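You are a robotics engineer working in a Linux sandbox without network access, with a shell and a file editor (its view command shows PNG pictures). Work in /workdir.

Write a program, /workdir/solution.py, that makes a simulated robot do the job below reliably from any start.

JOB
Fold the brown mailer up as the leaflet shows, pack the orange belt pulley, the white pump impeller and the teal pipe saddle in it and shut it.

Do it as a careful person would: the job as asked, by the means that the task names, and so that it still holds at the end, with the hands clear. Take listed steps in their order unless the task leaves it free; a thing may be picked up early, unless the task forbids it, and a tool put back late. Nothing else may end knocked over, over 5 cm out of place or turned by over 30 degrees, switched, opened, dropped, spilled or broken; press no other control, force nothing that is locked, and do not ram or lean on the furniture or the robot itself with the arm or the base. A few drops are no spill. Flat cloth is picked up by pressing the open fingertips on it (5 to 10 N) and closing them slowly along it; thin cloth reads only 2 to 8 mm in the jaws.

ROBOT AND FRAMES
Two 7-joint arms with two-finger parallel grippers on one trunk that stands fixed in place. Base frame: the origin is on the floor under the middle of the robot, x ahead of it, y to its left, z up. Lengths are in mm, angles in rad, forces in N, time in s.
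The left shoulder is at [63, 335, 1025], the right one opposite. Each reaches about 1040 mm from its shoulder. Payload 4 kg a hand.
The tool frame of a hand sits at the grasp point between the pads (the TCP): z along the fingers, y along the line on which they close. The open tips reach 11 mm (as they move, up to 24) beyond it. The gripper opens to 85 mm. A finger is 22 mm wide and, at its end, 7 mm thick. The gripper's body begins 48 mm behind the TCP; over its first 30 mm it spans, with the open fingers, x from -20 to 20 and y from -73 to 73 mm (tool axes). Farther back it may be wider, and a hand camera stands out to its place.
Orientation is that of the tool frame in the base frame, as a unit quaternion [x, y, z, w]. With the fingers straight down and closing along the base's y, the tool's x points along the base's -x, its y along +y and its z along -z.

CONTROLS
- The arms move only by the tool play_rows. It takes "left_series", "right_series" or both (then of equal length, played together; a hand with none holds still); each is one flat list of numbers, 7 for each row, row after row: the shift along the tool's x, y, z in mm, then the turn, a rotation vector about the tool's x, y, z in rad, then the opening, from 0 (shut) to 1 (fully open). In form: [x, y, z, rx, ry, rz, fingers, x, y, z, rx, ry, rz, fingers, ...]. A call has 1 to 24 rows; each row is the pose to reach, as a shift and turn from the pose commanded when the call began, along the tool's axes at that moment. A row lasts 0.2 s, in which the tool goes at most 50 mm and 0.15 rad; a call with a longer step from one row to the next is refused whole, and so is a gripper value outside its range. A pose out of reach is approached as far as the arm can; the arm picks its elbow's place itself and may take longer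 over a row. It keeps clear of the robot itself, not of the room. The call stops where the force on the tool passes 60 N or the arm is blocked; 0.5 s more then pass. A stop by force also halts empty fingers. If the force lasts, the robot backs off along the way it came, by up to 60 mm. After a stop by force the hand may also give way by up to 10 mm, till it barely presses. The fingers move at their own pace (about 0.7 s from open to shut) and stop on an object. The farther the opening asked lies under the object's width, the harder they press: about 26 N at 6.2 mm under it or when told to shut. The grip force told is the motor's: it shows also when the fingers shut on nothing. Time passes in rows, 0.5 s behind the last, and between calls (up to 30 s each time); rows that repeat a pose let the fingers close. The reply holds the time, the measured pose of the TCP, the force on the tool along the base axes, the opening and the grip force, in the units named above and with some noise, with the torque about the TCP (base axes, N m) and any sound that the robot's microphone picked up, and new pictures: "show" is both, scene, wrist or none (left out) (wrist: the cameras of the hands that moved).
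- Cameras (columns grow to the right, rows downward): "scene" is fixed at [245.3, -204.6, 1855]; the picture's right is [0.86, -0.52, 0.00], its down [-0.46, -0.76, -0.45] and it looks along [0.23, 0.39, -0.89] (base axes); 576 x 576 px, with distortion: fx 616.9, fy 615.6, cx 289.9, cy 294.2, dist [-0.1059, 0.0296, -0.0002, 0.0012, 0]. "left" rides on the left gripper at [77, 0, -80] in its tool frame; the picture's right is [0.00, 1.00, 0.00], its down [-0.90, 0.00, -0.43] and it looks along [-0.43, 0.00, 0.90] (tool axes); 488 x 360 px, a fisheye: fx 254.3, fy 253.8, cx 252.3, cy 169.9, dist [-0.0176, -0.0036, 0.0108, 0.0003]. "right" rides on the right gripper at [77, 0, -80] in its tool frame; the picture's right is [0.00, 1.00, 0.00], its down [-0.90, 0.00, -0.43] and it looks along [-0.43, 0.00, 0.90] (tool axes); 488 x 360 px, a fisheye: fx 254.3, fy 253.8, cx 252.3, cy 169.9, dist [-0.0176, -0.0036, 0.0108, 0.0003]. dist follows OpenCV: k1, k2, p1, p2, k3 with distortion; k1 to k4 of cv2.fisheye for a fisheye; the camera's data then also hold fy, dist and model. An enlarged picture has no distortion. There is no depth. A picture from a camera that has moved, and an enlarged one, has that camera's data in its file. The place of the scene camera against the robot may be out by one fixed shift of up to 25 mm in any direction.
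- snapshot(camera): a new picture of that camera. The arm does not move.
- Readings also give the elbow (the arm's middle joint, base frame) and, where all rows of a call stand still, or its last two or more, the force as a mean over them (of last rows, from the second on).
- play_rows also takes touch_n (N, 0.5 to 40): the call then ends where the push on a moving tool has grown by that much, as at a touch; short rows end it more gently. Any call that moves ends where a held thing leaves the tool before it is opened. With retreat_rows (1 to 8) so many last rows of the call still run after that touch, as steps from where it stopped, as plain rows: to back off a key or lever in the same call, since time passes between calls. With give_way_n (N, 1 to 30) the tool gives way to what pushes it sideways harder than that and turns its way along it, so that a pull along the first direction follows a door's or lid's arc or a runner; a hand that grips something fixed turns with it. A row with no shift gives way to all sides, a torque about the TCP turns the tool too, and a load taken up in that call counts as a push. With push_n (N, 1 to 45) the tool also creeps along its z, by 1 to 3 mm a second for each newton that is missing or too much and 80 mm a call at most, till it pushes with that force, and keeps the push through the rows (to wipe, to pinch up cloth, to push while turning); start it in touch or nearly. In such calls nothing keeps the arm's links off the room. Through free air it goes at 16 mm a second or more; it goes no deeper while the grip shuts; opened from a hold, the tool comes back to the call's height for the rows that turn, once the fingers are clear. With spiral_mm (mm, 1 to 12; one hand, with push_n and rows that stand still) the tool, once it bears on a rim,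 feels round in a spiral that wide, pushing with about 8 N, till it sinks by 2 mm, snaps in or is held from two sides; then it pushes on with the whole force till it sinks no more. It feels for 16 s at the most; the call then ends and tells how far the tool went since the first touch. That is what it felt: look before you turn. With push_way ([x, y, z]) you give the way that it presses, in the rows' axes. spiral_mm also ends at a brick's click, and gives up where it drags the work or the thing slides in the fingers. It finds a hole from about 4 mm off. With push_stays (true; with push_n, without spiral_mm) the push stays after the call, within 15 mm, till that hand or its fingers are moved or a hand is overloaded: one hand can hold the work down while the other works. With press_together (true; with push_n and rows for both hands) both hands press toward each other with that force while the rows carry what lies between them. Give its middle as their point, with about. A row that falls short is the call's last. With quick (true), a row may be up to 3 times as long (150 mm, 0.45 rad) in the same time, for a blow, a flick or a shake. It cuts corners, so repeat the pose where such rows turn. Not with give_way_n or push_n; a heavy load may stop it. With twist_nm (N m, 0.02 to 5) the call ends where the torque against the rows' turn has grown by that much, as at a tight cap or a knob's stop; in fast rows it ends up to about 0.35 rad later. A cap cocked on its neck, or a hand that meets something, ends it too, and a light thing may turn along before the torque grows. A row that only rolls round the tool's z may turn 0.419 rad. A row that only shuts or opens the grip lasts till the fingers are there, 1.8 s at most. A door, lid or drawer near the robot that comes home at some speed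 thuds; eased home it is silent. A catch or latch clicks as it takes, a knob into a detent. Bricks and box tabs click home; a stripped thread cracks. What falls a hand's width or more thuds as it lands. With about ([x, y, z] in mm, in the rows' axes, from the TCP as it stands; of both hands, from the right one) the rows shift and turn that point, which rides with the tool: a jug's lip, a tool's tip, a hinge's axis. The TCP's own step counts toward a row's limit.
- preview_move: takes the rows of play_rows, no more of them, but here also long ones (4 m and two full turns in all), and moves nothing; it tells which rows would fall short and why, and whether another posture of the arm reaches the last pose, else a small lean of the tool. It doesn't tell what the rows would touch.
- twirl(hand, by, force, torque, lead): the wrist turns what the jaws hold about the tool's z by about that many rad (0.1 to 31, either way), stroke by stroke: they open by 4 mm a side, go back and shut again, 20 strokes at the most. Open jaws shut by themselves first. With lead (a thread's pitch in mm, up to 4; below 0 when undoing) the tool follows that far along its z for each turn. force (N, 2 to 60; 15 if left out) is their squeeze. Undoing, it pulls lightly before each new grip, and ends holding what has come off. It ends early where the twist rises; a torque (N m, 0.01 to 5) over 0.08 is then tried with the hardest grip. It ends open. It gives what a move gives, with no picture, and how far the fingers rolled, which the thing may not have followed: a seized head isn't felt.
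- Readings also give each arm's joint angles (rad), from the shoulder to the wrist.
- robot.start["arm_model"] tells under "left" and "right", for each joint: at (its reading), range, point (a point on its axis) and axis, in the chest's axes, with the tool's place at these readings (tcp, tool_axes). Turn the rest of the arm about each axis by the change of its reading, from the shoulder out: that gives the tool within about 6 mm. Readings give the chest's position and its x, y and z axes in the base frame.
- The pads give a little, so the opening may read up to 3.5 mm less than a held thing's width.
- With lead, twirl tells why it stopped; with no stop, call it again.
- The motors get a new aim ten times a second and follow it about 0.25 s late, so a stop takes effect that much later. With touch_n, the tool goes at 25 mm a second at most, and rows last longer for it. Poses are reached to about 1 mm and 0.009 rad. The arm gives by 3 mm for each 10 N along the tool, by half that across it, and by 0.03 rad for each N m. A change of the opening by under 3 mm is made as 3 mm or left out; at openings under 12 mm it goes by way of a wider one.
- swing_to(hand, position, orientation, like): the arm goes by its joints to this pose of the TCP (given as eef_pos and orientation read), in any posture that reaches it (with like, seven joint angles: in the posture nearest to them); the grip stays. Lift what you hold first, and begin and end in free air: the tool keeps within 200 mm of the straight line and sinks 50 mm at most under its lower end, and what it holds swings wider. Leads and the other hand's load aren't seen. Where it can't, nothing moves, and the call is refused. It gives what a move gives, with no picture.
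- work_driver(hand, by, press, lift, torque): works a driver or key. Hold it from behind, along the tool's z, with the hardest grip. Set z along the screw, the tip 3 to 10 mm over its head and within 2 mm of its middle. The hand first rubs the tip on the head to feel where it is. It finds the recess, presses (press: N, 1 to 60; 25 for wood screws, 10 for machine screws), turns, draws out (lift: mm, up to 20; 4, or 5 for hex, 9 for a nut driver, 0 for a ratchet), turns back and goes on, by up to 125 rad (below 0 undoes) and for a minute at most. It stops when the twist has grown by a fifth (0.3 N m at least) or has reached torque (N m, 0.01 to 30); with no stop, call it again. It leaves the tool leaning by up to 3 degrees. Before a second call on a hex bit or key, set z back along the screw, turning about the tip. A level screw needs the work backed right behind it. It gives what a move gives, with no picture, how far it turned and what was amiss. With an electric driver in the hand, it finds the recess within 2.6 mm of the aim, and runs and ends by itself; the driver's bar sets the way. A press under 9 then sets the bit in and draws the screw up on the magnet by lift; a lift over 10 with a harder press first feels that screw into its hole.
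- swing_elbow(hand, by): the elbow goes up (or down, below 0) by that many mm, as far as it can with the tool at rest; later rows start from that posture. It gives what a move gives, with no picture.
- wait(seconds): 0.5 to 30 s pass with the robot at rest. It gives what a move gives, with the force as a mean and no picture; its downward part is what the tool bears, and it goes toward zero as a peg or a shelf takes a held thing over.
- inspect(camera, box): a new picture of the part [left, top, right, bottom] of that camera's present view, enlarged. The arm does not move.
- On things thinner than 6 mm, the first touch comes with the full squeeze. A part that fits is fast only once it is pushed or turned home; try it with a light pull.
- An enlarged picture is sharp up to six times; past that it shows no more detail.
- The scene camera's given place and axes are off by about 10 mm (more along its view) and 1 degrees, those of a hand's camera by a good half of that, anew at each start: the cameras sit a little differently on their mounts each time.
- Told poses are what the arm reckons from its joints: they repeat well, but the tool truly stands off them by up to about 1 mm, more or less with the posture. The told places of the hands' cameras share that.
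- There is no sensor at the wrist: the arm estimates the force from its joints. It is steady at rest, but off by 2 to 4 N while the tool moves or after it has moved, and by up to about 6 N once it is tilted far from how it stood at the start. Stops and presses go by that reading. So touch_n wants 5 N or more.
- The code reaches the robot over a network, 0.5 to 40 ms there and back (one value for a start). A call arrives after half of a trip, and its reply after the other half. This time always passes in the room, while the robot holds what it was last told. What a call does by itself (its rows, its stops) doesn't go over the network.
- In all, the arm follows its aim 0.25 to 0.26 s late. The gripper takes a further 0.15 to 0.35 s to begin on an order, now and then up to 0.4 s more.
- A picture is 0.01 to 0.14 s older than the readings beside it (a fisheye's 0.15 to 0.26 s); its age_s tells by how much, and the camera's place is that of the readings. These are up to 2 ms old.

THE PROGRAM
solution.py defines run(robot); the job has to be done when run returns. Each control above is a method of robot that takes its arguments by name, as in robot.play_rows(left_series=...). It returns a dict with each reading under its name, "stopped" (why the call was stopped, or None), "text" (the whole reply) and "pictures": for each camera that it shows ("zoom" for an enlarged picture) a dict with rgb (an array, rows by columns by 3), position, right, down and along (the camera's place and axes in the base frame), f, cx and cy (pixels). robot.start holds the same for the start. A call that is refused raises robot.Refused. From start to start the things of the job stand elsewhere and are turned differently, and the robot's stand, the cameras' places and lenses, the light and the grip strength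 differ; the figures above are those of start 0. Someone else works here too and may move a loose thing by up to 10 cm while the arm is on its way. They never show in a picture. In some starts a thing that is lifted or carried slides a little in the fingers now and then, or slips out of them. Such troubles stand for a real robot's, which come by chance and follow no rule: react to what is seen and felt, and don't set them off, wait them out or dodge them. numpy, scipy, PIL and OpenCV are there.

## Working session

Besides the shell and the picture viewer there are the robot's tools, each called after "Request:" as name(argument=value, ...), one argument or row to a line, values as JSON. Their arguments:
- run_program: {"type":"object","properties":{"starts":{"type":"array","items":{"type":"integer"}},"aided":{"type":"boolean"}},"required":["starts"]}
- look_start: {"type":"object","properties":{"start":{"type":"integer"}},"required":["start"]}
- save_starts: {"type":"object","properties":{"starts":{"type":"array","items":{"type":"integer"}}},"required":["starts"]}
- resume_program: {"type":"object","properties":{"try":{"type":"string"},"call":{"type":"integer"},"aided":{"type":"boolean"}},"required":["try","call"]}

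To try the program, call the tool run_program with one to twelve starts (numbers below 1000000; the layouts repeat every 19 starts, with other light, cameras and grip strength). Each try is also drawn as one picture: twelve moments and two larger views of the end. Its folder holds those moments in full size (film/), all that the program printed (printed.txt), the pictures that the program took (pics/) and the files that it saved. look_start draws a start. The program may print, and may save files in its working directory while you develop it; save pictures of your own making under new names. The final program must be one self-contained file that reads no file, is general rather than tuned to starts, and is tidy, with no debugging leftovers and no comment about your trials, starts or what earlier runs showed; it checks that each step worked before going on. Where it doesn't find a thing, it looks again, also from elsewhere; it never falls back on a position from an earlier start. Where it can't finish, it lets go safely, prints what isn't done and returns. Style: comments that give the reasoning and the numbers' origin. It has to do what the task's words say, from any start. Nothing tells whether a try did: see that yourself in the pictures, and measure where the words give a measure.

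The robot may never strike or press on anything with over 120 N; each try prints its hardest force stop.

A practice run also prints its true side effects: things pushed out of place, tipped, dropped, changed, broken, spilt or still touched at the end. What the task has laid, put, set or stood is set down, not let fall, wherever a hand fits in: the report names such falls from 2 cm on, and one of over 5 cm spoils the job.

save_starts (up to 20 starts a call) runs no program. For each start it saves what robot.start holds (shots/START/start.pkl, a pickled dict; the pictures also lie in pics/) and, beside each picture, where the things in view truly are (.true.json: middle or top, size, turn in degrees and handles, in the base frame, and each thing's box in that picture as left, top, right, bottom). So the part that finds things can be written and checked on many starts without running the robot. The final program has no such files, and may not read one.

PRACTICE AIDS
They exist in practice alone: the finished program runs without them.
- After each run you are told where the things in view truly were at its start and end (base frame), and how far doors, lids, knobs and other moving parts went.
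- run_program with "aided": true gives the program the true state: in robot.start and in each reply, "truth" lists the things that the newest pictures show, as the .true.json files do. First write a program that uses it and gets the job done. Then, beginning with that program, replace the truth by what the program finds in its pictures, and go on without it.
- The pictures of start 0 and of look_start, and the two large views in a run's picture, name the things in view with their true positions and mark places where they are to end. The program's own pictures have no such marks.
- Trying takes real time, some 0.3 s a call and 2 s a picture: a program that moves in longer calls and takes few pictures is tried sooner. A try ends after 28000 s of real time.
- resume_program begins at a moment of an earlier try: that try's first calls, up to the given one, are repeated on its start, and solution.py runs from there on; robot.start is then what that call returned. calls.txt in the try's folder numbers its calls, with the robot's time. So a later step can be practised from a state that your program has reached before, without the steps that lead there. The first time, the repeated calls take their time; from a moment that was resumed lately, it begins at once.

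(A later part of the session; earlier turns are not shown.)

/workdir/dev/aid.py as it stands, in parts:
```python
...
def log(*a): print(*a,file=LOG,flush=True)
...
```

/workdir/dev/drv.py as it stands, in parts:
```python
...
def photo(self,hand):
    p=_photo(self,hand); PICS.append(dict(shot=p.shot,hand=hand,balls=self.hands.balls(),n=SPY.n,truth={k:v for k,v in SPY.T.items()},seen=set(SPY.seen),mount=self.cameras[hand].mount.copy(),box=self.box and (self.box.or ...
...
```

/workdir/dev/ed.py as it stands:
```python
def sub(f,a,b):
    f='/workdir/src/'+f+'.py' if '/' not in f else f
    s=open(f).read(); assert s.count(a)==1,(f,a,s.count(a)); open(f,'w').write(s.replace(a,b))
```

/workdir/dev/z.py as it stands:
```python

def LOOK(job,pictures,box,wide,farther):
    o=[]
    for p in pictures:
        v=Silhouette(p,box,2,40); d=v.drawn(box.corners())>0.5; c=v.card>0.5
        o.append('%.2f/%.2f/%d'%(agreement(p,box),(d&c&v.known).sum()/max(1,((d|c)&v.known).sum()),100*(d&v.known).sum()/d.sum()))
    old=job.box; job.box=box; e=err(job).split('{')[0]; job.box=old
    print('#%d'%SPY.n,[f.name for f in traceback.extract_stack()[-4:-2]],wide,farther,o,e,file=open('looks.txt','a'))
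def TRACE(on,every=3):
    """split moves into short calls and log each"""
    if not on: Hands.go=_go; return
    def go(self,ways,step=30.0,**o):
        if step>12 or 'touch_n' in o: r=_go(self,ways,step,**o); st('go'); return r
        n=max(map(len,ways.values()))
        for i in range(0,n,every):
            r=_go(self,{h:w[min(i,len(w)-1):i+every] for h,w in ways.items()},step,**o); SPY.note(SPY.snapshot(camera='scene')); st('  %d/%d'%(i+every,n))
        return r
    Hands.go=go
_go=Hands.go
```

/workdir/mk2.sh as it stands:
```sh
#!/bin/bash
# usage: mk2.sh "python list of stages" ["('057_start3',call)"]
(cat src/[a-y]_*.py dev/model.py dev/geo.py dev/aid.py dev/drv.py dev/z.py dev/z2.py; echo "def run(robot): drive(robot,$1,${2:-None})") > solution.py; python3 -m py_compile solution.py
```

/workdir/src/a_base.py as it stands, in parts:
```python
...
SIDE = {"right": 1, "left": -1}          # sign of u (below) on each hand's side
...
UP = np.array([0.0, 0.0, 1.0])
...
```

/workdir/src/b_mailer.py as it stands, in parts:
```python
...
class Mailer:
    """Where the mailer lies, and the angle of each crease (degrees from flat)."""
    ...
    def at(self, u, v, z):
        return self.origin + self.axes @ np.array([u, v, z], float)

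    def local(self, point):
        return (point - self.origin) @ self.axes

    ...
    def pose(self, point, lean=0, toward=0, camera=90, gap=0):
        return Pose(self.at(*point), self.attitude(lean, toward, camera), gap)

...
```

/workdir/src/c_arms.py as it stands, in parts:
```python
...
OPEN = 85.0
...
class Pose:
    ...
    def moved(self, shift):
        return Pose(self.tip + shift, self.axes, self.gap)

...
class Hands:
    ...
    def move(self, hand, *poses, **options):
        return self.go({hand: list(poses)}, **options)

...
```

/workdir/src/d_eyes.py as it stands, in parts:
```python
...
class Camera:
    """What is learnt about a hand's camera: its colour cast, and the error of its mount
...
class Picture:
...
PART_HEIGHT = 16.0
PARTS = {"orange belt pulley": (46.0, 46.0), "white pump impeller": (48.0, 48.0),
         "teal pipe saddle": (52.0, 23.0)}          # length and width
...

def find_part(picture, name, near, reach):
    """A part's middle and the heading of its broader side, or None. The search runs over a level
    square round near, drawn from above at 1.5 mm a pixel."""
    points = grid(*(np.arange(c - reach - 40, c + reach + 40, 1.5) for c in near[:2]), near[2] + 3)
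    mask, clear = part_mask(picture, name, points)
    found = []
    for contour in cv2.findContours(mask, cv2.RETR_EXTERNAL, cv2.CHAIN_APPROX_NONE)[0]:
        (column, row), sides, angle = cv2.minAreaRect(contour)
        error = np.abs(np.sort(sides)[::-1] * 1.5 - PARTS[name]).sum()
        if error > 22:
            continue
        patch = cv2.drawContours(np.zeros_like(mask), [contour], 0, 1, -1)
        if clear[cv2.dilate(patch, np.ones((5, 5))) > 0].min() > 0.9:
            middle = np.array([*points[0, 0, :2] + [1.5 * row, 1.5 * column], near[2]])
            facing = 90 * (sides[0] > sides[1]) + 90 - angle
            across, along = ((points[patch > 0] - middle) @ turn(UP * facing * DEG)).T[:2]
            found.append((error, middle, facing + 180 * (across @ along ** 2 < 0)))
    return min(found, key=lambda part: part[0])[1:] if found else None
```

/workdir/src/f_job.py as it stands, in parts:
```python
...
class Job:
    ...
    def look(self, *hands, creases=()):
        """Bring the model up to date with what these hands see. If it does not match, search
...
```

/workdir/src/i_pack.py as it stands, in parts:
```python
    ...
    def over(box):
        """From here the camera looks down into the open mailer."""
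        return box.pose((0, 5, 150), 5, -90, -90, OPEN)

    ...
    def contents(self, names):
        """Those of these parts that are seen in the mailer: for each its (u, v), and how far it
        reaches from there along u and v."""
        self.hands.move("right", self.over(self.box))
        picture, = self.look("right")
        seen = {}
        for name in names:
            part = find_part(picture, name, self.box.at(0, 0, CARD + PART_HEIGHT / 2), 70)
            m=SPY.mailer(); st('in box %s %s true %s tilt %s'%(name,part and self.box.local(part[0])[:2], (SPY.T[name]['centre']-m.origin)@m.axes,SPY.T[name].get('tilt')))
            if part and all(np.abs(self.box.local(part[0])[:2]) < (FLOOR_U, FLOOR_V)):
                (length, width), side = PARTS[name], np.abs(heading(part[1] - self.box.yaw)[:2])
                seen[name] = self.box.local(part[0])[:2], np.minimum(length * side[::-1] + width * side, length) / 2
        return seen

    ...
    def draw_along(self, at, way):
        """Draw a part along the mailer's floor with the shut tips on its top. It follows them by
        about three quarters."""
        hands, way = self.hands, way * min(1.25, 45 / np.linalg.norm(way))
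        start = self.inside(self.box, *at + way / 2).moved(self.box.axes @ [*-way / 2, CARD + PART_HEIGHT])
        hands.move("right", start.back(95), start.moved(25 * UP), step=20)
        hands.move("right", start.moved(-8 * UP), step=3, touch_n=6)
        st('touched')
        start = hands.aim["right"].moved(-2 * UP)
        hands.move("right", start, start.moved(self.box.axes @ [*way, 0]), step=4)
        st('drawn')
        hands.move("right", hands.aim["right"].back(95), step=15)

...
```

```bash
cd /workdir && cat > lp.sh <<'EOF'
#!/bin/bash
# lp.sh: packing lines of the newest run
n=$(ls runs | tail -1 | cut -d_ -f1)
for d in runs/${n}_*; do echo "--- $d"; grep -E "^   #|dropped|in box|touched|drawn|RETRY|down|pressed [0-9-]|shut|FAILED|Trouble|Error" $d/log.txt | grep -v "heard: click" | sed -E 's/\| [a-z].*\| \[/| [/; s/ L\[.*//; s/; the commanded pose is now the measured one//' | cut -c1-190; done
EOF
chmod +x lp.sh; ./lp.sh
```

```text
--- runs/105_start794618
   #220 margin 0.11 ['g', 'pack', 'aim_at']
dropped orange belt pulley [-21. -25.  11.] 0
#235 RETRY left the tool (test) | [480, 120, 742] -90 0 | R[-21,-25,90] d[-1,0,0] f[-1,0,2] g36
#243 in box orange belt pulley [-20.5 -21.5] true [-21. -25.  11.] tilt 0 | [480, 120, 742] -90 0 | R[0,6,149] d[0,1,0] f[-1,-2,2] g85
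#245 touched | [480, 120, 741] -90 0 | R[-22,-20,19] d[0,0,0] f[-1,1,3] g0
#246 drawn | [480, 120, 741] -90 0 | R[15,4,19] d[0,0,2] f[-1,-2,4] g0
#250 in box orange belt pulley [14.  -3.5] true [13. -3. 11.] tilt 0 | [480, 120, 742] -90 0 | R[-2,6,149] d[-1,0,0] f[1,-1,1] g85
#252 touched | [480, 120, 741] -90 0 | R[13,-3,21] d[0,0,0] f[-1,-1,3] g0
#253 drawn | [480, 120, 741] -90 0 | R[42,20,21] d[-1,0,2] f[-1,-2,6] g0
#257 in box orange belt pulley [38.  17.4] true [38. 17. 11.] tilt 0 | [480, 120, 742] -90 0 | R[-2,6,150] d[-1,0,0] f[0,0,2] g85
dropped white pump impeller [-55. -23.  11.] 0
#277 RETRY left the tool (test) | [480, 120, 742] -90 0 | R[-55,-25,91] d[-1,-2,1] f[-2,-1,1] g38
#285 in box orange belt pulley [38.  17.4] true [38. 17. 11.] tilt 0 | [480, 120, 742] -90 0 | R[-1,6,152] d[0,0,2] f[-3,0,3] g85
#285 in box white pump impeller [-54.3 -22.1] true [-55. -23.  11.] tilt 0 | [480, 120, 742] -90 0 | R[-1,6,152] d[0,0,2] f[-3,0,3] g85
#287 touched | [480, 120, 741] -90 0 | R[-57,-21,21] d[0,0,0] f[-1,-2,3] g0
#288 drawn | [491, 116, 741] -90 0 | R[-43,8,21] d[0,-1,2] f[-3,-2,6] g0
#292 in box orange belt pulley [39.6 17.2] true [38. 17. 11.] tilt 0 | [492, 115, 741] -90 0 | R[-6,-6,149] d[0,0,0] f[-1,-1,2] g85
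#292 in box white pump impeller [-45.3  -3.9] true [-46.  -1.  11.] tilt 0 | [492, 115, 741] -90 0 | R[-6,-6,149] d[0,0,0] f[-1,-1,2] g85
#294 touched | [492, 115, 741] -90 0 | R[-48,-4,22] d[0,0,0] f[-3,-1,1] g0
#295 drawn | [492, 115, 741] -90 0 | R[-40,19,22] d[-1,-1,2] f[-2,-3,6] g0
#299 in box orange belt pulley [39.6 17.2] true [38. 17. 11.] tilt 0 | [492, 115, 741] -90 0 | R[-3,5,150] d[-1,0,0] f[0,-2,-1] g85
#299 in box white pump impeller [-40.6  15.6] true [-40.  19.  11.] tilt 0 | [492, 115, 741] -90 0 | R[-3,5,150] d[-1,0,0] f[0,-2,-1] g85
dropped teal pipe saddle [ 47. -39.  11.] 0
#319 RETRY left the tool (test) | [492, 115, 741] -90 0 | R[48,-32,89] d[0,-1,0] f[-2,-2,0] g42
#327 in box orange belt pulley [39.6 17.2] true [38. 17. 11.] tilt 0 | [492, 115, 741] -90 0 | R[-2,7,150] d[1,1,0] f[-3,-2,4] g85
#327 in box white pump impeller [-39.1  15.5] true [-40.  19.  11.] tilt 0 | [492, 115, 741] -90 0 | R[-2,7,150] d[1,1,0] f[-3,-2,4] g85
#327 in box teal pipe saddle None true [ 47. -39.  11.] tilt 0 | [492, 115, 741] -90 0 | R[-2,7,150] d[1,1,0] f[-3,-2,4] g85
#372 FAILED | [492, 115, 741] -90 0 | R[47,-2,100] d[0,1,0] f[0,0,2] g85
Trouble('the teal pipe saddle was not found') g:1871 pack:1511 aim_at:1406
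Trouble('the teal pipe saddle was not found')
```

```bash
cd /workdir && cat > dev/t105.py <<'EOF'
import pickle,sys,glob
exec(''.join(l for f in sorted(glob.glob('/workdir/src/[a-e]_*.py')) for l in open(f)))
P=pickle.load(open(glob.glob('/workdir/runs/%s*/pics.pkl'%sys.argv[1])[0],'rb'))
print([p['n'] for p in P])
sel=[p for p in P if p['n'] in map(int,sys.argv[2:])]
ims=[p['shot']['rgb'] for p in sel]
cv2.imwrite('/workdir/pics/v.png',cv2.resize(np.hstack(ims)[...,::-1],None,fx=1.5,fy=1.5))
EOF
python3 dev/t105.py 105 327 372
```

```text
[220, 225, 243, 250, 257, 262, 267, 285, 292, 299, 304, 309, 327, 332, 337, 342, 347, 352, 357, 362, 367, 372]
```

View /workdir/pics/v.png

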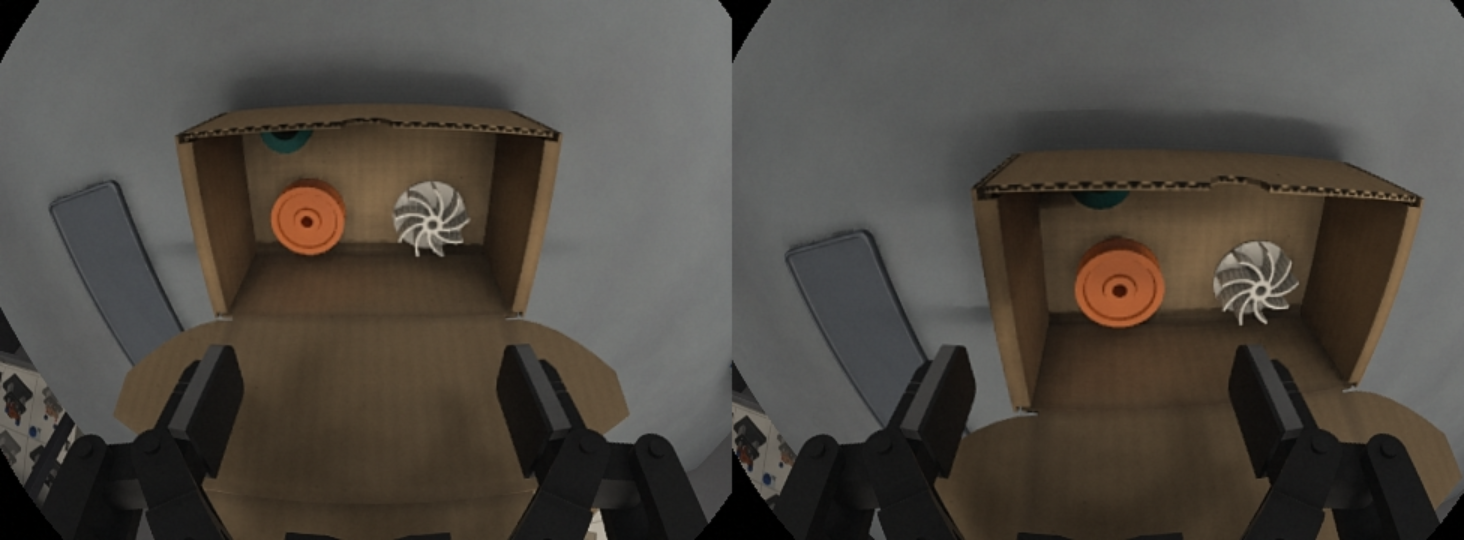

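```bash
cd /workdir && python3 - <<'EOF'
exec(open('/workdir/dev/ed.py').read())
sub('d_eyes','''def find_part(picture, name, near, reach):
    """A part's middle and the heading of its broader side, or None. The search runs over a level
    square round near, drawn from above at 1.5 mm a pixel."""''','''def find_part(picture, name, near, reach, tolerance=22):
    """A part's middle and the heading of its broader side, or None. The search runs over a level
    square round near, drawn from above at 1.5 mm a pixel. Length and width together may be out by
    the tolerance."""''')
sub('d_eyes','if error > 22:','if error > tolerance:')
sub('i_pack','''        reaches from there along u and v."""
        self.hands.move("right", self.over(self.box))
''','''        reaches from there along u and v. The camera goes right above the front wall, which then
        hides nothing; but a part may be tilted or half covered."""
        self.hands.move("right", self.over(self.box), self.box.pose((-20, 25, 165), 15, 0, -90, OPEN))
''')
sub('i_pack','CARD + PART_HEIGHT / 2), 70)','CARD + PART_HEIGHT / 2), 70, 40)')
sub('i_pack','start.moved(25 * UP)','start.moved(35 * UP)')
EOF
cat > dev/t106.py <<'EOF'
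# false positives inside the mailer with the looser tolerance
import pickle,sys,glob
exec(''.join(l for f in sorted(glob.glob('/workdir/src/[a-e]_*.py')) for l in open(f)))
n=fp=miss=0
for f in sorted(glob.glob('/workdir/runs/*/pics.pkl')):
    if int(f.split('/')[3][:3])<78: continue
    P=pickle.load(open(f,'rb')); cams={h:Camera() for h in SIDE}
    if not P or P[0]['n']>20: continue
    for p in P:
        c=cams[p['hand']]; c.mount=p['mount']
        if c.cast is None: Picture(p['shot'],c,p['balls'])
        if not p['box'] or p['hand']!='right': continue
        box=Mailer(*p['box']); at=box.local(np.array(p['shot']['position']))
        if not(abs(at[0])<15 and abs(at[1]+80)<15 and abs(at[2]-234)<15): continue
        pic=Picture(p['shot'],c,p['balls'])
        for name in PARTS:
            t=box.local(np.array(p['truth'][name]['centre'])); inside=all(np.abs(t)<(88,52,40))
            part=find_part(pic,name,box.at(0,0,11),70,40); s=bool(part) and all(np.abs(box.local(part[0])[:2])<(88,51))
            n+=1
            if s!=inside and t[2]<100: print(f.split('/')[3],p['n'],name,inside,part and box.local(part[0]).round(),t.round())
print(n)
EOF
python3 dev/t106.py; ./mk2.sh "[P1,P2,DROP2(50,-32),P3]+REST" "('098_start794618',215)"
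```

```text
270
```

Request:
resume_program(
  try="098_start794618",
  call=215,
  aided=true,
)

```text
start 794618: the program ran to its end; ended at 641 s after 80 calls; force stops 0; side effects: order clamp was dropped, not set down; teal pipe saddle was let fall 8 cm into its place; picture: runs/106_start794618/film.png
truly, at the start (base frame, mm): brown mailer middle [462.0, 342.0, 741.0], turned -117.0 degrees; orange belt pulley middle [661.0, -88.0, 752.0], turned 99.0 degrees; brown mailer inside top [466.0, 340.0, 743.0], turned -117.0 degrees; white pump impeller middle [592.0, -99.0, 752.0], turned 99.0 degrees; teal pipe saddle middle [524.0, -110.0, 752.0], turned 99.0 degrees; grey order tray middle [592.0, -99.0, 744.0], turned 99.0 degrees; brown mailer left back ear middle [586.0, 399.0, 741.0], turned to 0.0 degrees (shut 90.0, open 0.0); brown mailer left outer wall middle [518.0, 451.0, 741.0], turned to -0.0 degrees (shut 90.0, open 0.0); brown mailer left wall top middle [536.0, 484.0, 741.0], turned to -0.0 degrees (shut 90.0, open 0.0); brown mailer back wall middle [538.0, 302.0, 741.0], turned to -0.0 degrees (shut 90.0, open 0.0); brown mailer left inner wall middle [553.0, 516.0, 741.0], turned to -0.0 degrees (shut 90.0, open 0.0); brown mailer left front ear middle [437.0, 476.0, 741.0], turned to -0.0 degrees (shut 90.0, open 0.0); brown mailer left lid wing middle [659.0, 354.0, 741.0], turned to 0.0 degrees (shut 90.0, open 0.0); brown mailer front wall middle [386.0, 381.0, 741.0], turned to 0.0 degrees (shut 90.0, open 0.0); brown mailer lid middle [612.0, 264.0, 741.0], turned to -0.0 degrees (shut 90.0, open 0.0); brown mailer right back ear middle [487.0, 208.0, 741.0], turned to 0.0 degrees (shut 90.0, open 0.0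)
truly, at the end (base frame, mm): brown mailer middle [480.0, 120.0, 741.0], turned -90.0 degrees; orange belt pulley middle [498.0, 82.0, 751.0], turned 154.0 degrees; brown mailer inside top [484.0, 120.0, 743.0], turned -90.0 degrees; white pump impeller middle [496.0, 161.0, 751.0], turned -133.0 degrees; teal pipe saddle middle [444.0, 71.0, 751.0], turned -88.0 degrees; brown mailer tuck flap middle [561.0, 120.0, 936.0], turned to -1.0 degrees (shut 90.0, open 0.0); brown mailer lid middle [543.0, 120.0, 858.0], turned to -11.5 degrees (shut 90.0, open 0.0); brown mailer right lid wing middle [543.0, 18.0, 858.0], turned to 0.1 degrees (shut 90.0, open 0.0); brown mailer left lid wing middle [543.0, 222.0, 858.0], turned to 1.1 degrees (shut 90.0, open 0.0); brown mailer right wall top middle [480.0, 35.0, 809.0], turned to 93.1 degrees (shut 90.0, open 0.0); brown mailer left wall top middle [480.0, 206.0, 809.0], turned to 94.8 degrees (shut 90.0, open 0.0); brown mailer back wall middle [532.0, 120.0, 776.0], turned to 89.1 degrees (shut 90.0, open 0.0); brown mailer right inner wall middle [480.0, 39.0, 776.0], turned to 86.3 degrees (shut 90.0, open 0.0); brown mailer front wall middle [428.0, 120.0, 775.0], turned to 89.2 degrees (shut 90.0, open 0.0); brown mailer right back ear middle [509.0, 35.0, 774.0], turned to 89.4 degrees (shut 90.0, open 0.0); brown mailer right outer wall middle [480.0, 32.0, 776.0], turned to 89.6 degrees (shut 90.0, open 0.0)
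truly, parts that move: brown mailer left back ear turns from 90 (shut) to 0 (open) degrees: 0 at the start, 0 to 89.4 on the way, 89.4 at the end; brown mailer left outer wall turns from 90 (shut) to 0 (open) degrees: -0 at the start, -0 to 89.6 on the way, 89.6 at the end; brown mailer left wall top turns from 90 (shut) to 0 (open) degrees: -0 at the start, -0 to 94.9 on the way, 94.8 at the end; brown mailer back wall turns from 90 (shut) to 0 (open) degrees: -0 at the start, -0 to 89.1 on the way, 89.1 at the end; brown mailer left inner wall turns from 90 (shut) to 0 (open) degrees: -0 at the start, -0 to 84.6 on the way, 84.6 at the end; brown mailer left front ear turns from 90 (shut) to 0 (open) degrees: -0 at the start, -0 to 89.4 on the way, 89.4 at the end; brown mailer left lid wing turns from 90 (shut) to 0 (open) degrees: 0 at the start, 0 to 1.1 on the way, 1.1 at the end; brown mailer front wall turns from 90 (shut) to 0 (open) degrees: 0 at the start, 0 to 89.2 on the way, 89.2 at the end
teal pipe saddle: left the tool (test)
```

```bash
cd /workdir && ./lp.sh
```

```text
--- runs/106_start794618
   #220 margin 0.10 ['g', 'pack', 'aim_at']
#234 down err [-1.4, 1.4, -0.3] 0.1 {'lid': 3} | [480, 120, 742] -90 0 | R[35,16,21] d[-1,0,1] f[0,0,1] g46
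#239 in box orange belt pulley [39.  16.2] true [38. 17. 11.] tilt 0 | [480, 120, 742] -90 0 | R[-23,27,166] d[-1,0,1] f[-1,1,2] g85
#259 down err [-1.5, 1.3, -0.3] 0.1 {'lid': 3} | [480, 120, 742] -90 0 | R[-37,15,18] d[1,-1,-2] f[-1,1,3] g48
#264 in box orange belt pulley [39.6 16.6] true [38. 18. 11.] tilt 0 | [480, 120, 741] -90 0 | R[-21,25,163] d[1,-1,-2] f[0,-1,0] g85
#264 in box white pump impeller [-39.6  11.3] true [-41.  16.  11.] tilt 0 | [480, 120, 741] -90 0 | R[-21,25,163] d[1,-1,-2] f[0,-1,0] g85
dropped teal pipe saddle [ 49. -36.  11.] 0
#284 RETRY left the tool (test) | [480, 120, 741] -90 0 | R[50,-28,89] d[1,1,-1] f[-1,0,1] g42
#295 FAILED | [480, 120, 741] -90 0 | R[2,28,250] d[1,0,-2] f[-2,-1,3] g85
Trouble('the mailer does not look as it should') g:1873 pack:1524 contents:1472 look:852
Trouble('the mailer does not look as it should')
```

```bash
cd /workdir && cat runs/106*/looks.txt; cat dev/z.py | grep -A14 "def LOOK"; python3 dev/t105.py 106 264 292 295
```

```text
#232 ['pack', 'put'] False 0 ['0.96/0.96/35'] err [-1.4, 1.4, -0.3] 0.1 
#239 ['pack', 'contents'] False 0 ['0.89/0.97/47'] err [-0.7, 1.8, -0.3] 0.2 
#257 ['pack', 'put'] False 0 ['0.96/0.96/33'] err [-1.5, 1.3, -0.3] 0.1 
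#264 ['pack', 'contents'] False 0 ['0.93/0.95/46'] err [-1.5, 2.5, -0.3] 0.3 
#292 ['pack', 'contents'] False 0 ['0.67/0.93/46'] err [-1.3, 3.0, -0.3] 0.3 
#292 ['pack', 'contents'] True 0 ['0.67/0.93/46'] err [-1.3, 3.0, -0.3] 0.3 
#295 ['pack', 'contents'] False 90 ['0.63/0.86/87'] err [-0.9, 6.2, -0.3] 0.3 
#295 ['pack', 'contents'] True 90 ['0.63/0.86/87'] err [-1.0, 6.2, -0.3] 0.3 
def LOOK(job,pictures,box,wide,farther):
    o=[]
    for p in pictures:
        v=Silhouette(p,box,2,40); d=v.drawn(box.corners())>0.5; c=v.card>0.5
        o.append('%.2f/%.2f/%d'%(agreement(p,box),(d&c&v.known).sum()/max(1,((d|c)&v.known).sum()),100*(d&v.known).sum()/d.sum()))
    old=job.box; job.box=box; e=err(job).split('{')[0]; job.box=old
    print('#%d'%SPY.n,[f.name for f in traceback.extract_stack()[-4:-2]],wide,farther,o,e,file=open('looks.txt','a'))
def TRACE(on,every=3):
    """split moves into short calls and log each"""
    if not on: Hands.go=_go; return
    def go(self,ways,step=30.0,**o):
        if step>12 or 'touch_n' in o: r=_go(self,ways,step,**o); st('go'); return r
        n=max(map(len,ways.values()))
        for i in range(0,n,every):
            r=_go(self,{h:w[min(i,len(w)-1):i+every] for h,w in ways.items()},step,**o); SPY.note(SPY.snapshot(camera='scene')); st('  %d/%d'%(i+every,n))
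[220, 225, 232, 239, 244, 249, 257, 264, 269, 274, 292, 295]
```

View /workdir/pics/v.png

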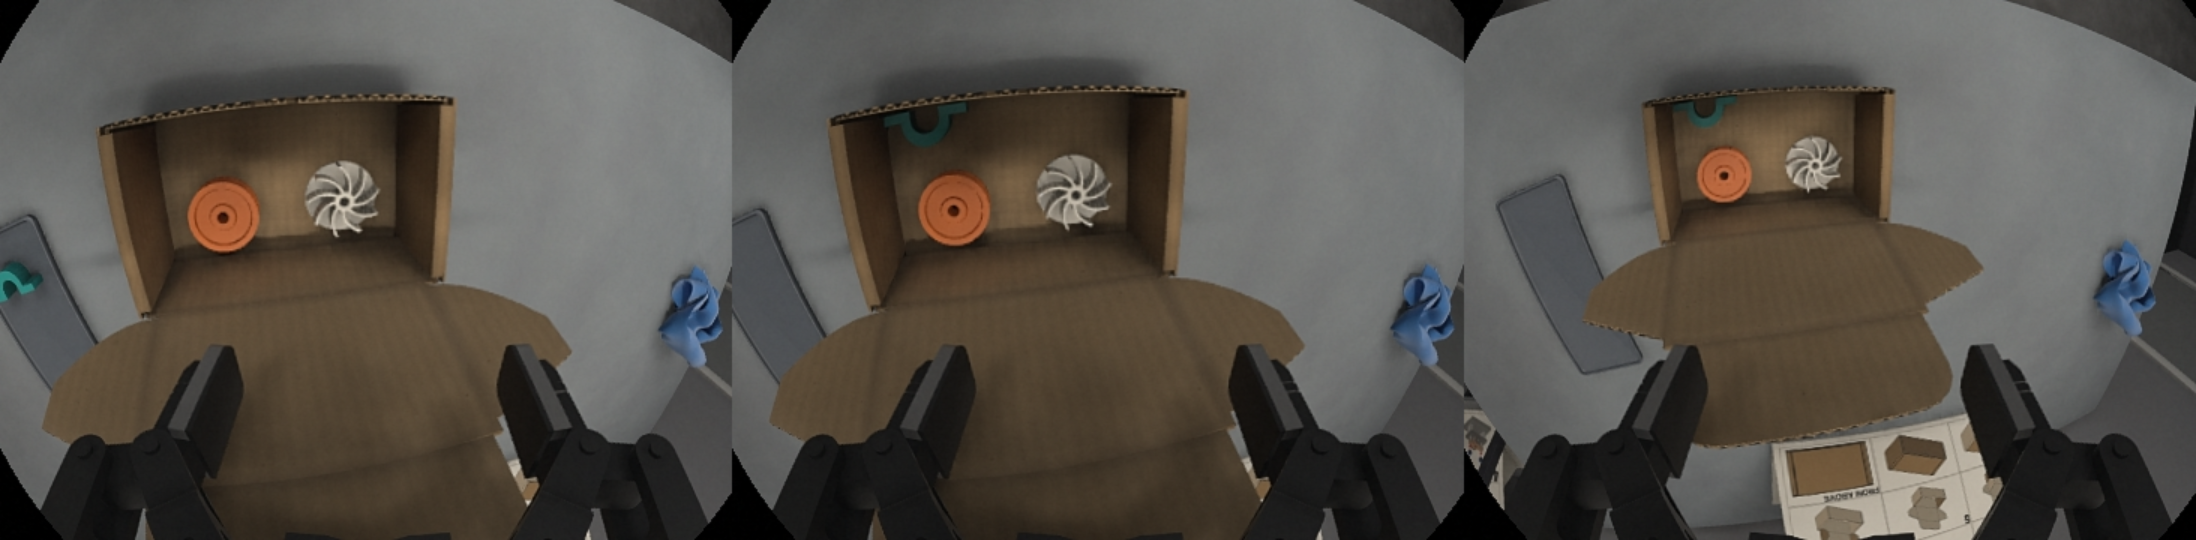

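```bash
cd /workdir && python3 - <<'EOF'
exec(open('/workdir/dev/ed.py').read())
sub('i_pack','''        self.hands.move("right", self.over(self.box), self.box.pose((-20, 25, 165), 15, 0, -90, OPEN))
        picture, = self.look("right")
        seen = {}
''','''        self.hands.move("right", self.over(self.box))
        self.look("right")
        self.hands.move("right", self.box.pose((-20, 25, 165), 15, 0, -90, OPEN))
        picture, seen = self.photo("right"), {}
''')
EOF
grep -n "state_" -r dev/drv.py | head -2; ls runs/106*/state_*; ./mk2.sh "[DROP2(50,-32),P3]+REST" "('106_start794618',264)"
```

```text
48:            pickle.dump(plain({**{k:v for k,v in job.__dict__.items() if k!='hands'},'aim':job.hands.aim,'T':SPY.T}),open('state_%d.pkl'%SPY.n,'wb'))
65:            S=unplain(pickle.load(open(glob.glob('/workdir/runs/%s*/state_%d.pkl'%resume)[0],'rb'))); SPY.n=resume[1]; SPY.T={**S.pop('T'),**SPY.T}; job.hands.aim=S.pop('aim'); job.__dict__.update(S)
runs/106_start794618/state_239.pkl
runs/106_start794618/state_264.pkl
```

Request:
resume_program(
  try="106_start794618",
  call=264,
  aided=true,
)

```text
start 794618: the program ran to its end; ended at 883 s after 139 calls; force stops 0; side effects: order clamp was dropped, not set down; teal pipe saddle was let fall 8 cm into its place; picture: runs/107_start794618/film.png
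truly, at the start (base frame, mm): brown mailer middle [462.0, 342.0, 741.0], turned -117.0 degrees; orange belt pulley middle [661.0, -88.0, 752.0], turned 99.0 degrees; brown mailer inside top [466.0, 340.0, 743.0], turned -117.0 degrees; white pump impeller middle [592.0, -99.0, 752.0], turned 99.0 degrees; teal pipe saddle middle [524.0, -110.0, 752.0], turned 99.0 degrees; grey order tray middle [592.0, -99.0, 744.0], turned 99.0 degrees; brown mailer left back ear middle [586.0, 399.0, 741.0], turned to 0.0 degrees (shut 90.0, open 0.0); brown mailer left outer wall middle [518.0, 451.0, 741.0], turned to -0.0 degrees (shut 90.0, open 0.0); brown mailer left wall top middle [536.0, 484.0, 741.0], turned to -0.0 degrees (shut 90.0, open 0.0); brown mailer back wall middle [538.0, 302.0, 741.0], turned to -0.0 degrees (shut 90.0, open 0.0); brown mailer left inner wall middle [553.0, 516.0, 741.0], turned to -0.0 degrees (shut 90.0, open 0.0); brown mailer left front ear middle [437.0, 476.0, 741.0], turned to -0.0 degrees (shut 90.0, open 0.0); brown mailer left lid wing middle [659.0, 354.0, 741.0], turned to 0.0 degrees (shut 90.0, open 0.0); brown mailer front wall middle [386.0, 381.0, 741.0], turned to 0.0 degrees (shut 90.0, open 0.0); brown mailer lid middle [612.0, 264.0, 741.0], turned to -0.0 degrees (shut 90.0, open 0.0); brown mailer right back ear middle [487.0, 208.0, 741.0], turned to 0.0 degrees (shut 90.0, open 0.0)
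truly, at the end (base frame, mm): brown mailer middle [481.0, 121.0, 741.0], turned -90.0 degrees; orange belt pulley middle [498.0, 83.0, 751.0], turned 153.0 degrees; brown mailer inside top [485.0, 121.0, 743.0], turned -90.0 degrees; teal pipe saddle middle [455.0, 108.0, 751.0], turned -90.0 degrees; grey order tray middle [592.0, -99.0, 744.0], turned 99.0 degrees; brown mailer left wall top middle [482.0, 206.0, 809.0], turned to 93.1 degrees (shut 90.0, open 0.0); brown mailer right wall top middle [480.0, 36.0, 809.0], turned to 91.2 degrees (shut 90.0, open 0.0); brown mailer left outer wall middle [482.0, 209.0, 776.0], turned to 89.6 degrees (shut 90.0, open 0.0); brown mailer right outer wall middle [480.0, 32.0, 776.0], turned to 89.6 degrees (shut 90.0, open 0.0); brown mailer left lid wing middle [483.0, 198.0, 782.0], turned to 89.4 degrees (shut 90.0, open 0.0); brown mailer right lid wing middle [482.0, 43.0, 782.0], turned to 89.1 degrees (shut 90.0, open 0.0); brown mailer left inner wall middle [481.0, 202.0, 776.0], turned to 86.3 degrees (shut 90.0, open 0.0); brown mailer right inner wall middle [480.0, 39.0, 776.0], turned to 88.2 degrees (shut 90.0, open 0.0); blue cloth middle [713.0, 715.0, 763.0], its own corners [[637.0, 739.0, 741.0], [644.0, 626.0, 747.0], [791.0, 749.0, 741.0], [698.0, 777.0, 758.0]], 21% lying open
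truly, parts that move: brown mailer left back ear turns from 90 (shut) to 0 (open) degrees: 0 at the start, 0 to 0 on the way, 0 at the end; brown mailer left outer wall turns from 90 (shut) to 0 (open) degrees: -0 at the start, -0 to 90.4 on the way, 89.6 at the end; brown mailer left wall top turns from 90 (shut) to 0 (open) degrees: -0 at the start, -0 to 94.9 on the way, 93.1 at the end; brown mailer back wall turns from 90 (shut) to 0 (open) degrees: -0 at the start, -0 to 91.1 on the way, 91.1 at the end; brown mailer left inner wall turns from 90 (shut) to 0 (open) degrees: -0 at the start, -0 to 86.4 on the way, 86.3 at the end; brown mailer left front ear turns from 90 (shut) to 0 (open) degrees: -0 at the start, -0 to 89.5 on the way, 89.5 at the end; brown mailer left lid wing turns from 90 (shut) to 0 (open) degrees: 0 at the start, 0 to 153.1 on the way, 89.4 at the end; brown mailer front wall turns from 90 (shut) to 0 (open) degrees: 0 at the start, 0 to 89.8 on the way, 89.3 at the end
teal pipe saddle: left the tool (test)
```

```bash
cd /workdir && ./lp.sh
```

```text
--- runs/107_start794618
   #0 taken
dropped teal pipe saddle [ 49. -38.  11.] 0
#284 RETRY left the tool (test) | [480, 120, 741] -90 0 | R[49,-30,90] d[0,-1,1] f[-2,0,2] g42
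#295 in box orange belt pulley [39.5 17.4] true [38. 17. 11.] tilt 0 | [480, 120, 741] -90 0 | R[-22,26,165] d[0,0,1] f[0,-1,1] g85
#295 in box white pump impeller [-39.2  12.3] true [-41.  16.  11.] tilt 0 | [480, 120, 741] -90 0 | R[-22,26,165] d[0,0,1] f[0,-1,1] g85
#295 in box teal pipe saddle [ 52.2 -39.6] true [ 49. -38.  11.] tilt 0 | [480, 120, 741] -90 0 | R[-22,26,165] d[0,0,1] f[0,-1,1] g85
#297 touched | [479, 120, 741] -90 0 | R[49,-37,20] d[0,0,0] f[2,-1,4] g0
#298 drawn | [479, 120, 741] -90 0 | R[7,-23,20] d[0,0,2] f[-1,-1,7] g0
#305 in box orange belt pulley [39.1 18. ] true [38. 17. 11.] tilt 0 | [479, 120, 741] -90 0 | R[-22,25,165] d[0,-1,0] f[-1,-2,0] g85
#305 in box white pump impeller [-39.7  12.5] true [-41.  16.  11.] tilt 0 | [479, 120, 741] -90 0 | R[-22,25,165] d[0,-1,0] f[-1,-2,0] g85
#305 in box teal pipe saddle [ 14.8 -26.7] true [ 14. -26.  11.] tilt 0 | [479, 120, 741] -90 0 | R[-22,25,165] d[0,-1,0] f[-1,-2,0] g85
   #392 stopped in row 3 (right hand): the held thing left the tool
#395 pressed 1.9 | [481, 121, 741] -91 0 | R[11,-34,68] d[1,1,2] f[-1,2,5] g56
#400 shut? 91 err [-0.4, -1.4, -0.3] 0.3 {} | [481, 121, 741] -91 0 | R[157,7,218] d[0,0,-1] f[-2,-1,2] g0
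#401 == shut_lid 34s err [-0.4, -1.4, -0.3] -0.7 {} | [481, 121, 741] -90 0 | R[157,5,218] d[0,0,-2] f[-2,-1,2] g0
```

```bash
cd /workdir && ./mk2.sh "[DROP2(-52,22,120),P1,DROP2(10,5,140),P2,DROP2(54,18,120),P3]+REST" "('098_start794618',215)"
```

```text
(no output)
```

Request:
resume_program(
  try="098_start794618",
  call=215,
  aided=true,
)

```text
start 794618: the program ran to its end; ended at 1005 s after 260 calls; force stops 0; side effects: order rotor was dropped, not set down; order clamp was dropped, not set down; white pump impeller was let fall 11 cm into its place; teal pipe saddle was let fall 10 cm into its place; picture: runs/108_start794618/film.png
truly, at the start (base frame, mm): brown mailer middle [462.0, 342.0, 741.0], turned -117.0 degrees; orange belt pulley middle [661.0, -88.0, 752.0], turned 99.0 degrees; brown mailer inside top [466.0, 340.0, 743.0], turned -117.0 degrees; white pump impeller middle [592.0, -99.0, 752.0], turned 99.0 degrees; teal pipe saddle middle [524.0, -110.0, 752.0], turned 99.0 degrees; grey order tray middle [592.0, -99.0, 744.0], turned 99.0 degrees; brown mailer left back ear middle [586.0, 399.0, 741.0], turned to 0.0 degrees (shut 90.0, open 0.0); brown mailer left outer wall middle [518.0, 451.0, 741.0], turned to -0.0 degrees (shut 90.0, open 0.0); brown mailer left wall top middle [536.0, 484.0, 741.0], turned to -0.0 degrees (shut 90.0, open 0.0); brown mailer back wall middle [538.0, 302.0, 741.0], turned to -0.0 degrees (shut 90.0, open 0.0); brown mailer left inner wall middle [553.0, 516.0, 741.0], turned to -0.0 degrees (shut 90.0, open 0.0); brown mailer left front ear middle [437.0, 476.0, 741.0], turned to -0.0 degrees (shut 90.0, open 0.0); brown mailer left lid wing middle [659.0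, 354.0, 741.0], turned to 0.0 degrees (shut 90.0, open 0.0); brown mailer front wall middle [386.0, 381.0, 741.0], turned to 0.0 degrees (shut 90.0, open 0.0); brown mailer lid middle [612.0, 264.0, 741.0], turned to -0.0 degrees (shut 90.0, open 0.0); brown mailer right back ear middle [487.0, 208.0, 741.0], turned to 0.0 degrees (shut 90.0, open 0.0)
truly, at the end (base frame, mm): brown mailer middle [482.0, 118.0, 741.0], turned -90.0 degrees; orange belt pulley middle [509.0, 113.0, 751.0], turned 134.0 degrees; brown mailer inside top [486.0, 118.0, 743.0], turned -90.0 degrees; teal pipe saddle middle [464.0, 87.0, 751.0], turned -11.0 degrees; grey order tray middle [592.0, -99.0, 744.0], turned 99.0 degrees; brown mailer right wall top middle [481.0, 33.0, 809.0], turned to 90.8 degrees (shut 90.0, open 0.0); brown mailer left wall top middle [483.0, 203.0, 809.0], turned to 92.9 degrees (shut 90.0, open 0.0); brown mailer right outer wall middle [481.0, 30.0, 776.0], turned to 89.6 degrees (shut 90.0, open 0.0); brown mailer left outer wall middle [483.0, 207.0, 776.0], turned to 89.6 degrees (shut 90.0, open 0.0); brown mailer right lid wing middle [483.0, 41.0, 782.0], turned to 89.1 degrees (shut 90.0, open 0.0); brown mailer right front ear middle [452.0, 33.0, 774.0], turned to 89.4 degrees (shut 90.0, open 0.0); brown mailer left lid wing middle [484.0, 195.0, 782.0], turned to 89.5 degrees (shut 90.0, open 0.0); brown mailer right inner wall middle [481.0, 37.0, 776.0], turned to 88.6 degrees (shut 90.0, open 0.0); brown mailer left inner wall middle [483.0, 200.0, 776.0], turned to 86.5 degrees (shut 90.0, open 0.0); blue cloth middle [713.0, 715.0, 763.0], its own corners [[637.0, 739.0, 741.0], [644.0, 626.0, 747.0], [791.0, 749.0, 741.0], [698.0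, 777.0, 758.0]], 21% lying open
truly, parts that move: brown mailer left back ear turns from 90 (shut) to 0 (open) degrees: 0 at the start, 0 to 89.4 on the way, 89.4 at the end; brown mailer left outer wall turns from 90 (shut) to 0 (open) degrees: -0 at the start, -0 to 90.4 on the way, 89.6 at the end; brown mailer left wall top turns from 90 (shut) to 0 (open) degrees: -0 at the start, -0 to 94.9 on the way, 92.9 at the end; brown mailer back wall turns from 90 (shut) to 0 (open) degrees: -0 at the start, -0 to 91.1 on the way, 91.1 at the end; brown mailer left inner wall turns from 90 (shut) to 0 (open) degrees: -0 at the start, -0 to 86.6 on the way, 86.5 at the end; brown mailer left front ear turns from 90 (shut) to 0 (open) degrees: -0 at the start, -0 to 89.5 on the way, 89.5 at the end; brown mailer left lid wing turns from 90 (shut) to 0 (open) degrees: 0 at the start, 0 to 153.1 on the way, 89.5 at the end; brown mailer front wall turns from 90 (shut) to 0 (open) degrees: 0 at the start, 0 to 89.8 on the way, 89.3 at the end
orange belt pulley: left the tool (test)
white pump impeller: left the tool (test)
teal pipe saddle: left the tool (test)
```

```bash
cd /workdir && ./lp.sh
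```

```text
--- runs/108_start794618
   #220 margin 0.11 ['g', 'pack', 'aim_at']
   #232 heard: thud
dropped orange belt pulley [-51.  22.  11.] 0
#235 RETRY left the tool (test) | [480, 120, 742] -90 0 | R[-50,21,120] d[2,0,0] f[2,1,1] g36
#246 in box orange belt pulley [-50.8  22.4] true [-51.  22.  11.] tilt 0 | [480, 120, 742] -90 0 | R[-20,28,165] d[1,2,0] f[-2,0,0] g85
#248 touched | [480, 120, 741] -90 0 | R[-51,24,23] d[0,0,0] f[1,0,1] g0
#249 drawn | [480, 120, 741] -90 0 | R[-7,22,23] d[0,1,2] f[-3,0,4] g0
#256 in box orange belt pulley [-12.2  19.8] true [-13.  19.  11.] tilt 0 | [480, 120, 742] -90 0 | R[-22,25,164] d[0,0,-1] f[0,1,1] g85
#258 touched | [480, 120, 741] -90 0 | R[-14,21,22] d[0,0,0] f[-2,0,3] g0
#259 drawn | [480, 120, 741] -90 0 | R[30,17,22] d[-1,0,2] f[-2,-2,4] g0
#266 in box orange belt pulley [25.3 15.9] true [24. 16. 11.] tilt 0 | [480, 120, 742] -90 0 | R[-21,25,164] d[0,-1,-1] f[0,-1,1] g85
   #283 heard: thud
dropped white pump impeller [  7. -25.  19.] 22
#286 RETRY left the tool (test) | [480, 120, 741] -90 0 | R[9,6,139] d[0,0,0] f[-2,0,1] g38
#297 in box orange belt pulley [27.4 18.6] true [24. 15. 11.] tilt 0 | [480, 120, 741] -90 0 | R[-22,26,165] d[0,0,0] f[-1,0,1] g85
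#297 in box white pump impeller [  8.3 -23.4] true [  7. -25.  19.] tilt 22 | [480, 120, 741] -90 0 | R[-22,26,165] d[0,0,0] f[-1,0,1] g85
#299 touched | [480, 120, 741] -90 0 | R[6,-22,34] d[0,0,0] f[-2,-1,3] g0
#300 drawn | [480, 120, 741] -90 0 | R[-28,6,31] d[0,0,0] f[1,-1,4] g0
#307 in box orange belt pulley [26.8 20.4] true [25. 20. 11.] tilt 0 | [480, 120, 741] -90 0 | R[-22,26,164] d[0,0,-1] f[-2,0,2] g85
#307 in box white pump impeller [  3.8 -24.9] true [  4. -23.  11.] tilt 0 | [480, 120, 741] -90 0 | R[-22,26,164] d[0,0,-1] f[-2,0,2] g85
#309 touched | [480, 120, 741] -90 0 | R[2,-25,19] d[0,0,0] f[0,-2,1] g0
#310 drawn | [480, 120, 741] -90 0 | R[-30,7,19] d[0,0,2] f[0,0,6] g0
#317 in box orange belt pulley [26.8 21.9] true [26. 21. 11.] tilt 0 | [480, 120, 741] -90 0 | R[-22,26,164] d[0,0,-1] f[0,0,2] g85
#317 in box white pump impeller [-20.9  -1.6] true [-21.   1.  11.] tilt 0 | [480, 120, 741] -90 0 | R[-22,26,164] d[0,0,-1] f[0,0,2] g85
#319 touched | [480, 120, 741] -90 0 | R[-22,0,21] d[0,0,0] f[-1,0,2] g0
#320 drawn | [480, 120, 741] -90 0 | R[-43,20,21] d[0,-1,2] f[2,-2,6] g0
#327 in box orange belt pulley [27.6 21.9] true [26. 21. 11.] tilt 0 | [480, 120, 741] -90 0 | R[-22,25,165] d[0,-1,0] f[-1,0,1] g85
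#327 in box white pump impeller [-38.1  15. ] true [-40.  18.  11.] tilt 0 | [480, 120, 741] -90 0 | R[-22,25,165] d[0,-1,0] f[-1,0,1] g85
dropped teal pipe saddle [ 53. -19.  11.] 180
#347 RETRY left the tool (test) | [480, 120, 741] -90 0 | R[53,20,120] d[1,0,0] f[-1,-3,1] g42
#358 in box orange belt pulley [26.8 22. ] true [26. 22. 11.] tilt 0 | [480, 120, 741] -90 0 | R[-21,27,164] d[0,1,0] f[-1,-3,2] g85
#358 in box white pump impeller [-38.5  14.6] true [-40.  18.  11.] tilt 0 | [480, 120, 741] -90 0 | R[-21,27,164] d[0,1,0] f[-1,-3,2] g85
#358 in box teal pipe saddle [ 54.5 -19.7] true [ 53. -19.  11.] tilt 180 | [480, 120, 741] -90 0 | R[-21,27,164] d[0,1,0] f[-1,-3,2] g85
#360 touched | [480, 120, 741] -90 0 | R[54,-17,20] d[0,0,0] f[0,-1,3] g0
#361 drawn | [480, 120, 741] -90 0 | R[8,-13,18] d[0,1,0] f[-1,-1,0] g0
#368 in box orange belt pulley [19.3 26.5] true [17. 27. 11.] tilt 0 | [480, 120, 741] -90 0 | R[-21,26,165] d[1,0,0] f[-1,0,2] g85
#368 in box white pump impeller [-37.7  15.3] true [-40.  18.  11.] tilt 0 | [480, 120, 741] -90 0 | R[-21,26,165] d[1,0,0] f[-1,0,2] g85
#368 in box teal pipe saddle [ 47.1 -19. ] true [ 46. -18.  11.] tilt 180 | [480, 120, 741] -90 0 | R[-21,26,165] d[1,0,0] f[-1,0,2] g85
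#370 touched | [480, 120, 741] -90 0 | R[46,-17,20] d[0,0,0] f[0,-1,2] g0
#371 drawn | [480, 120, 741] -90 0 | R[1,-14,17] d[0,-1,-1] f[0,0,3] g0
#378 in box orange belt pulley [ 5.8 27.2] true [ 4. 27. 11.] tilt 0 | [480, 120, 741] -90 0 | R[-24,26,163] d[-2,0,-1] f[0,-1,0] g85
#378 in box white pump impeller [-39.2  14.6] true [-41.  18.  11.] tilt 0 | [480, 120, 741] -90 0 | R[-24,26,163] d[-2,0,-1] f[0,-1,0] g85
#378 in box teal pipe saddle [ 32.9 -17.8] true [ 31. -18.  11.] tilt 180 | [480, 120, 741] -90 0 | R[-24,26,163] d[-2,0,-1] f[0,-1,0] g85
   #464 stopped in row 24 (right hand): the held thing left the tool
#467 pressed 1.8 | [482, 118, 741] -91 0 | R[10,-34,68] d[0,1,2] f[-1,-1,8] g56
#472 shut? 91 err [-0.6, -1.7, -0.3] 0.6 {} | [482, 118, 741] -91 0 | R[155,9,218] d[-1,0,-1] f[-1,0,2] g0
#473 == shut_lid 36s err [-0.6, -1.7, -0.3] -0.4 {} | [482, 118, 741] -90 0 | R[155,6,218] d[-1,1,-2] f[-2,0,2] g0
```

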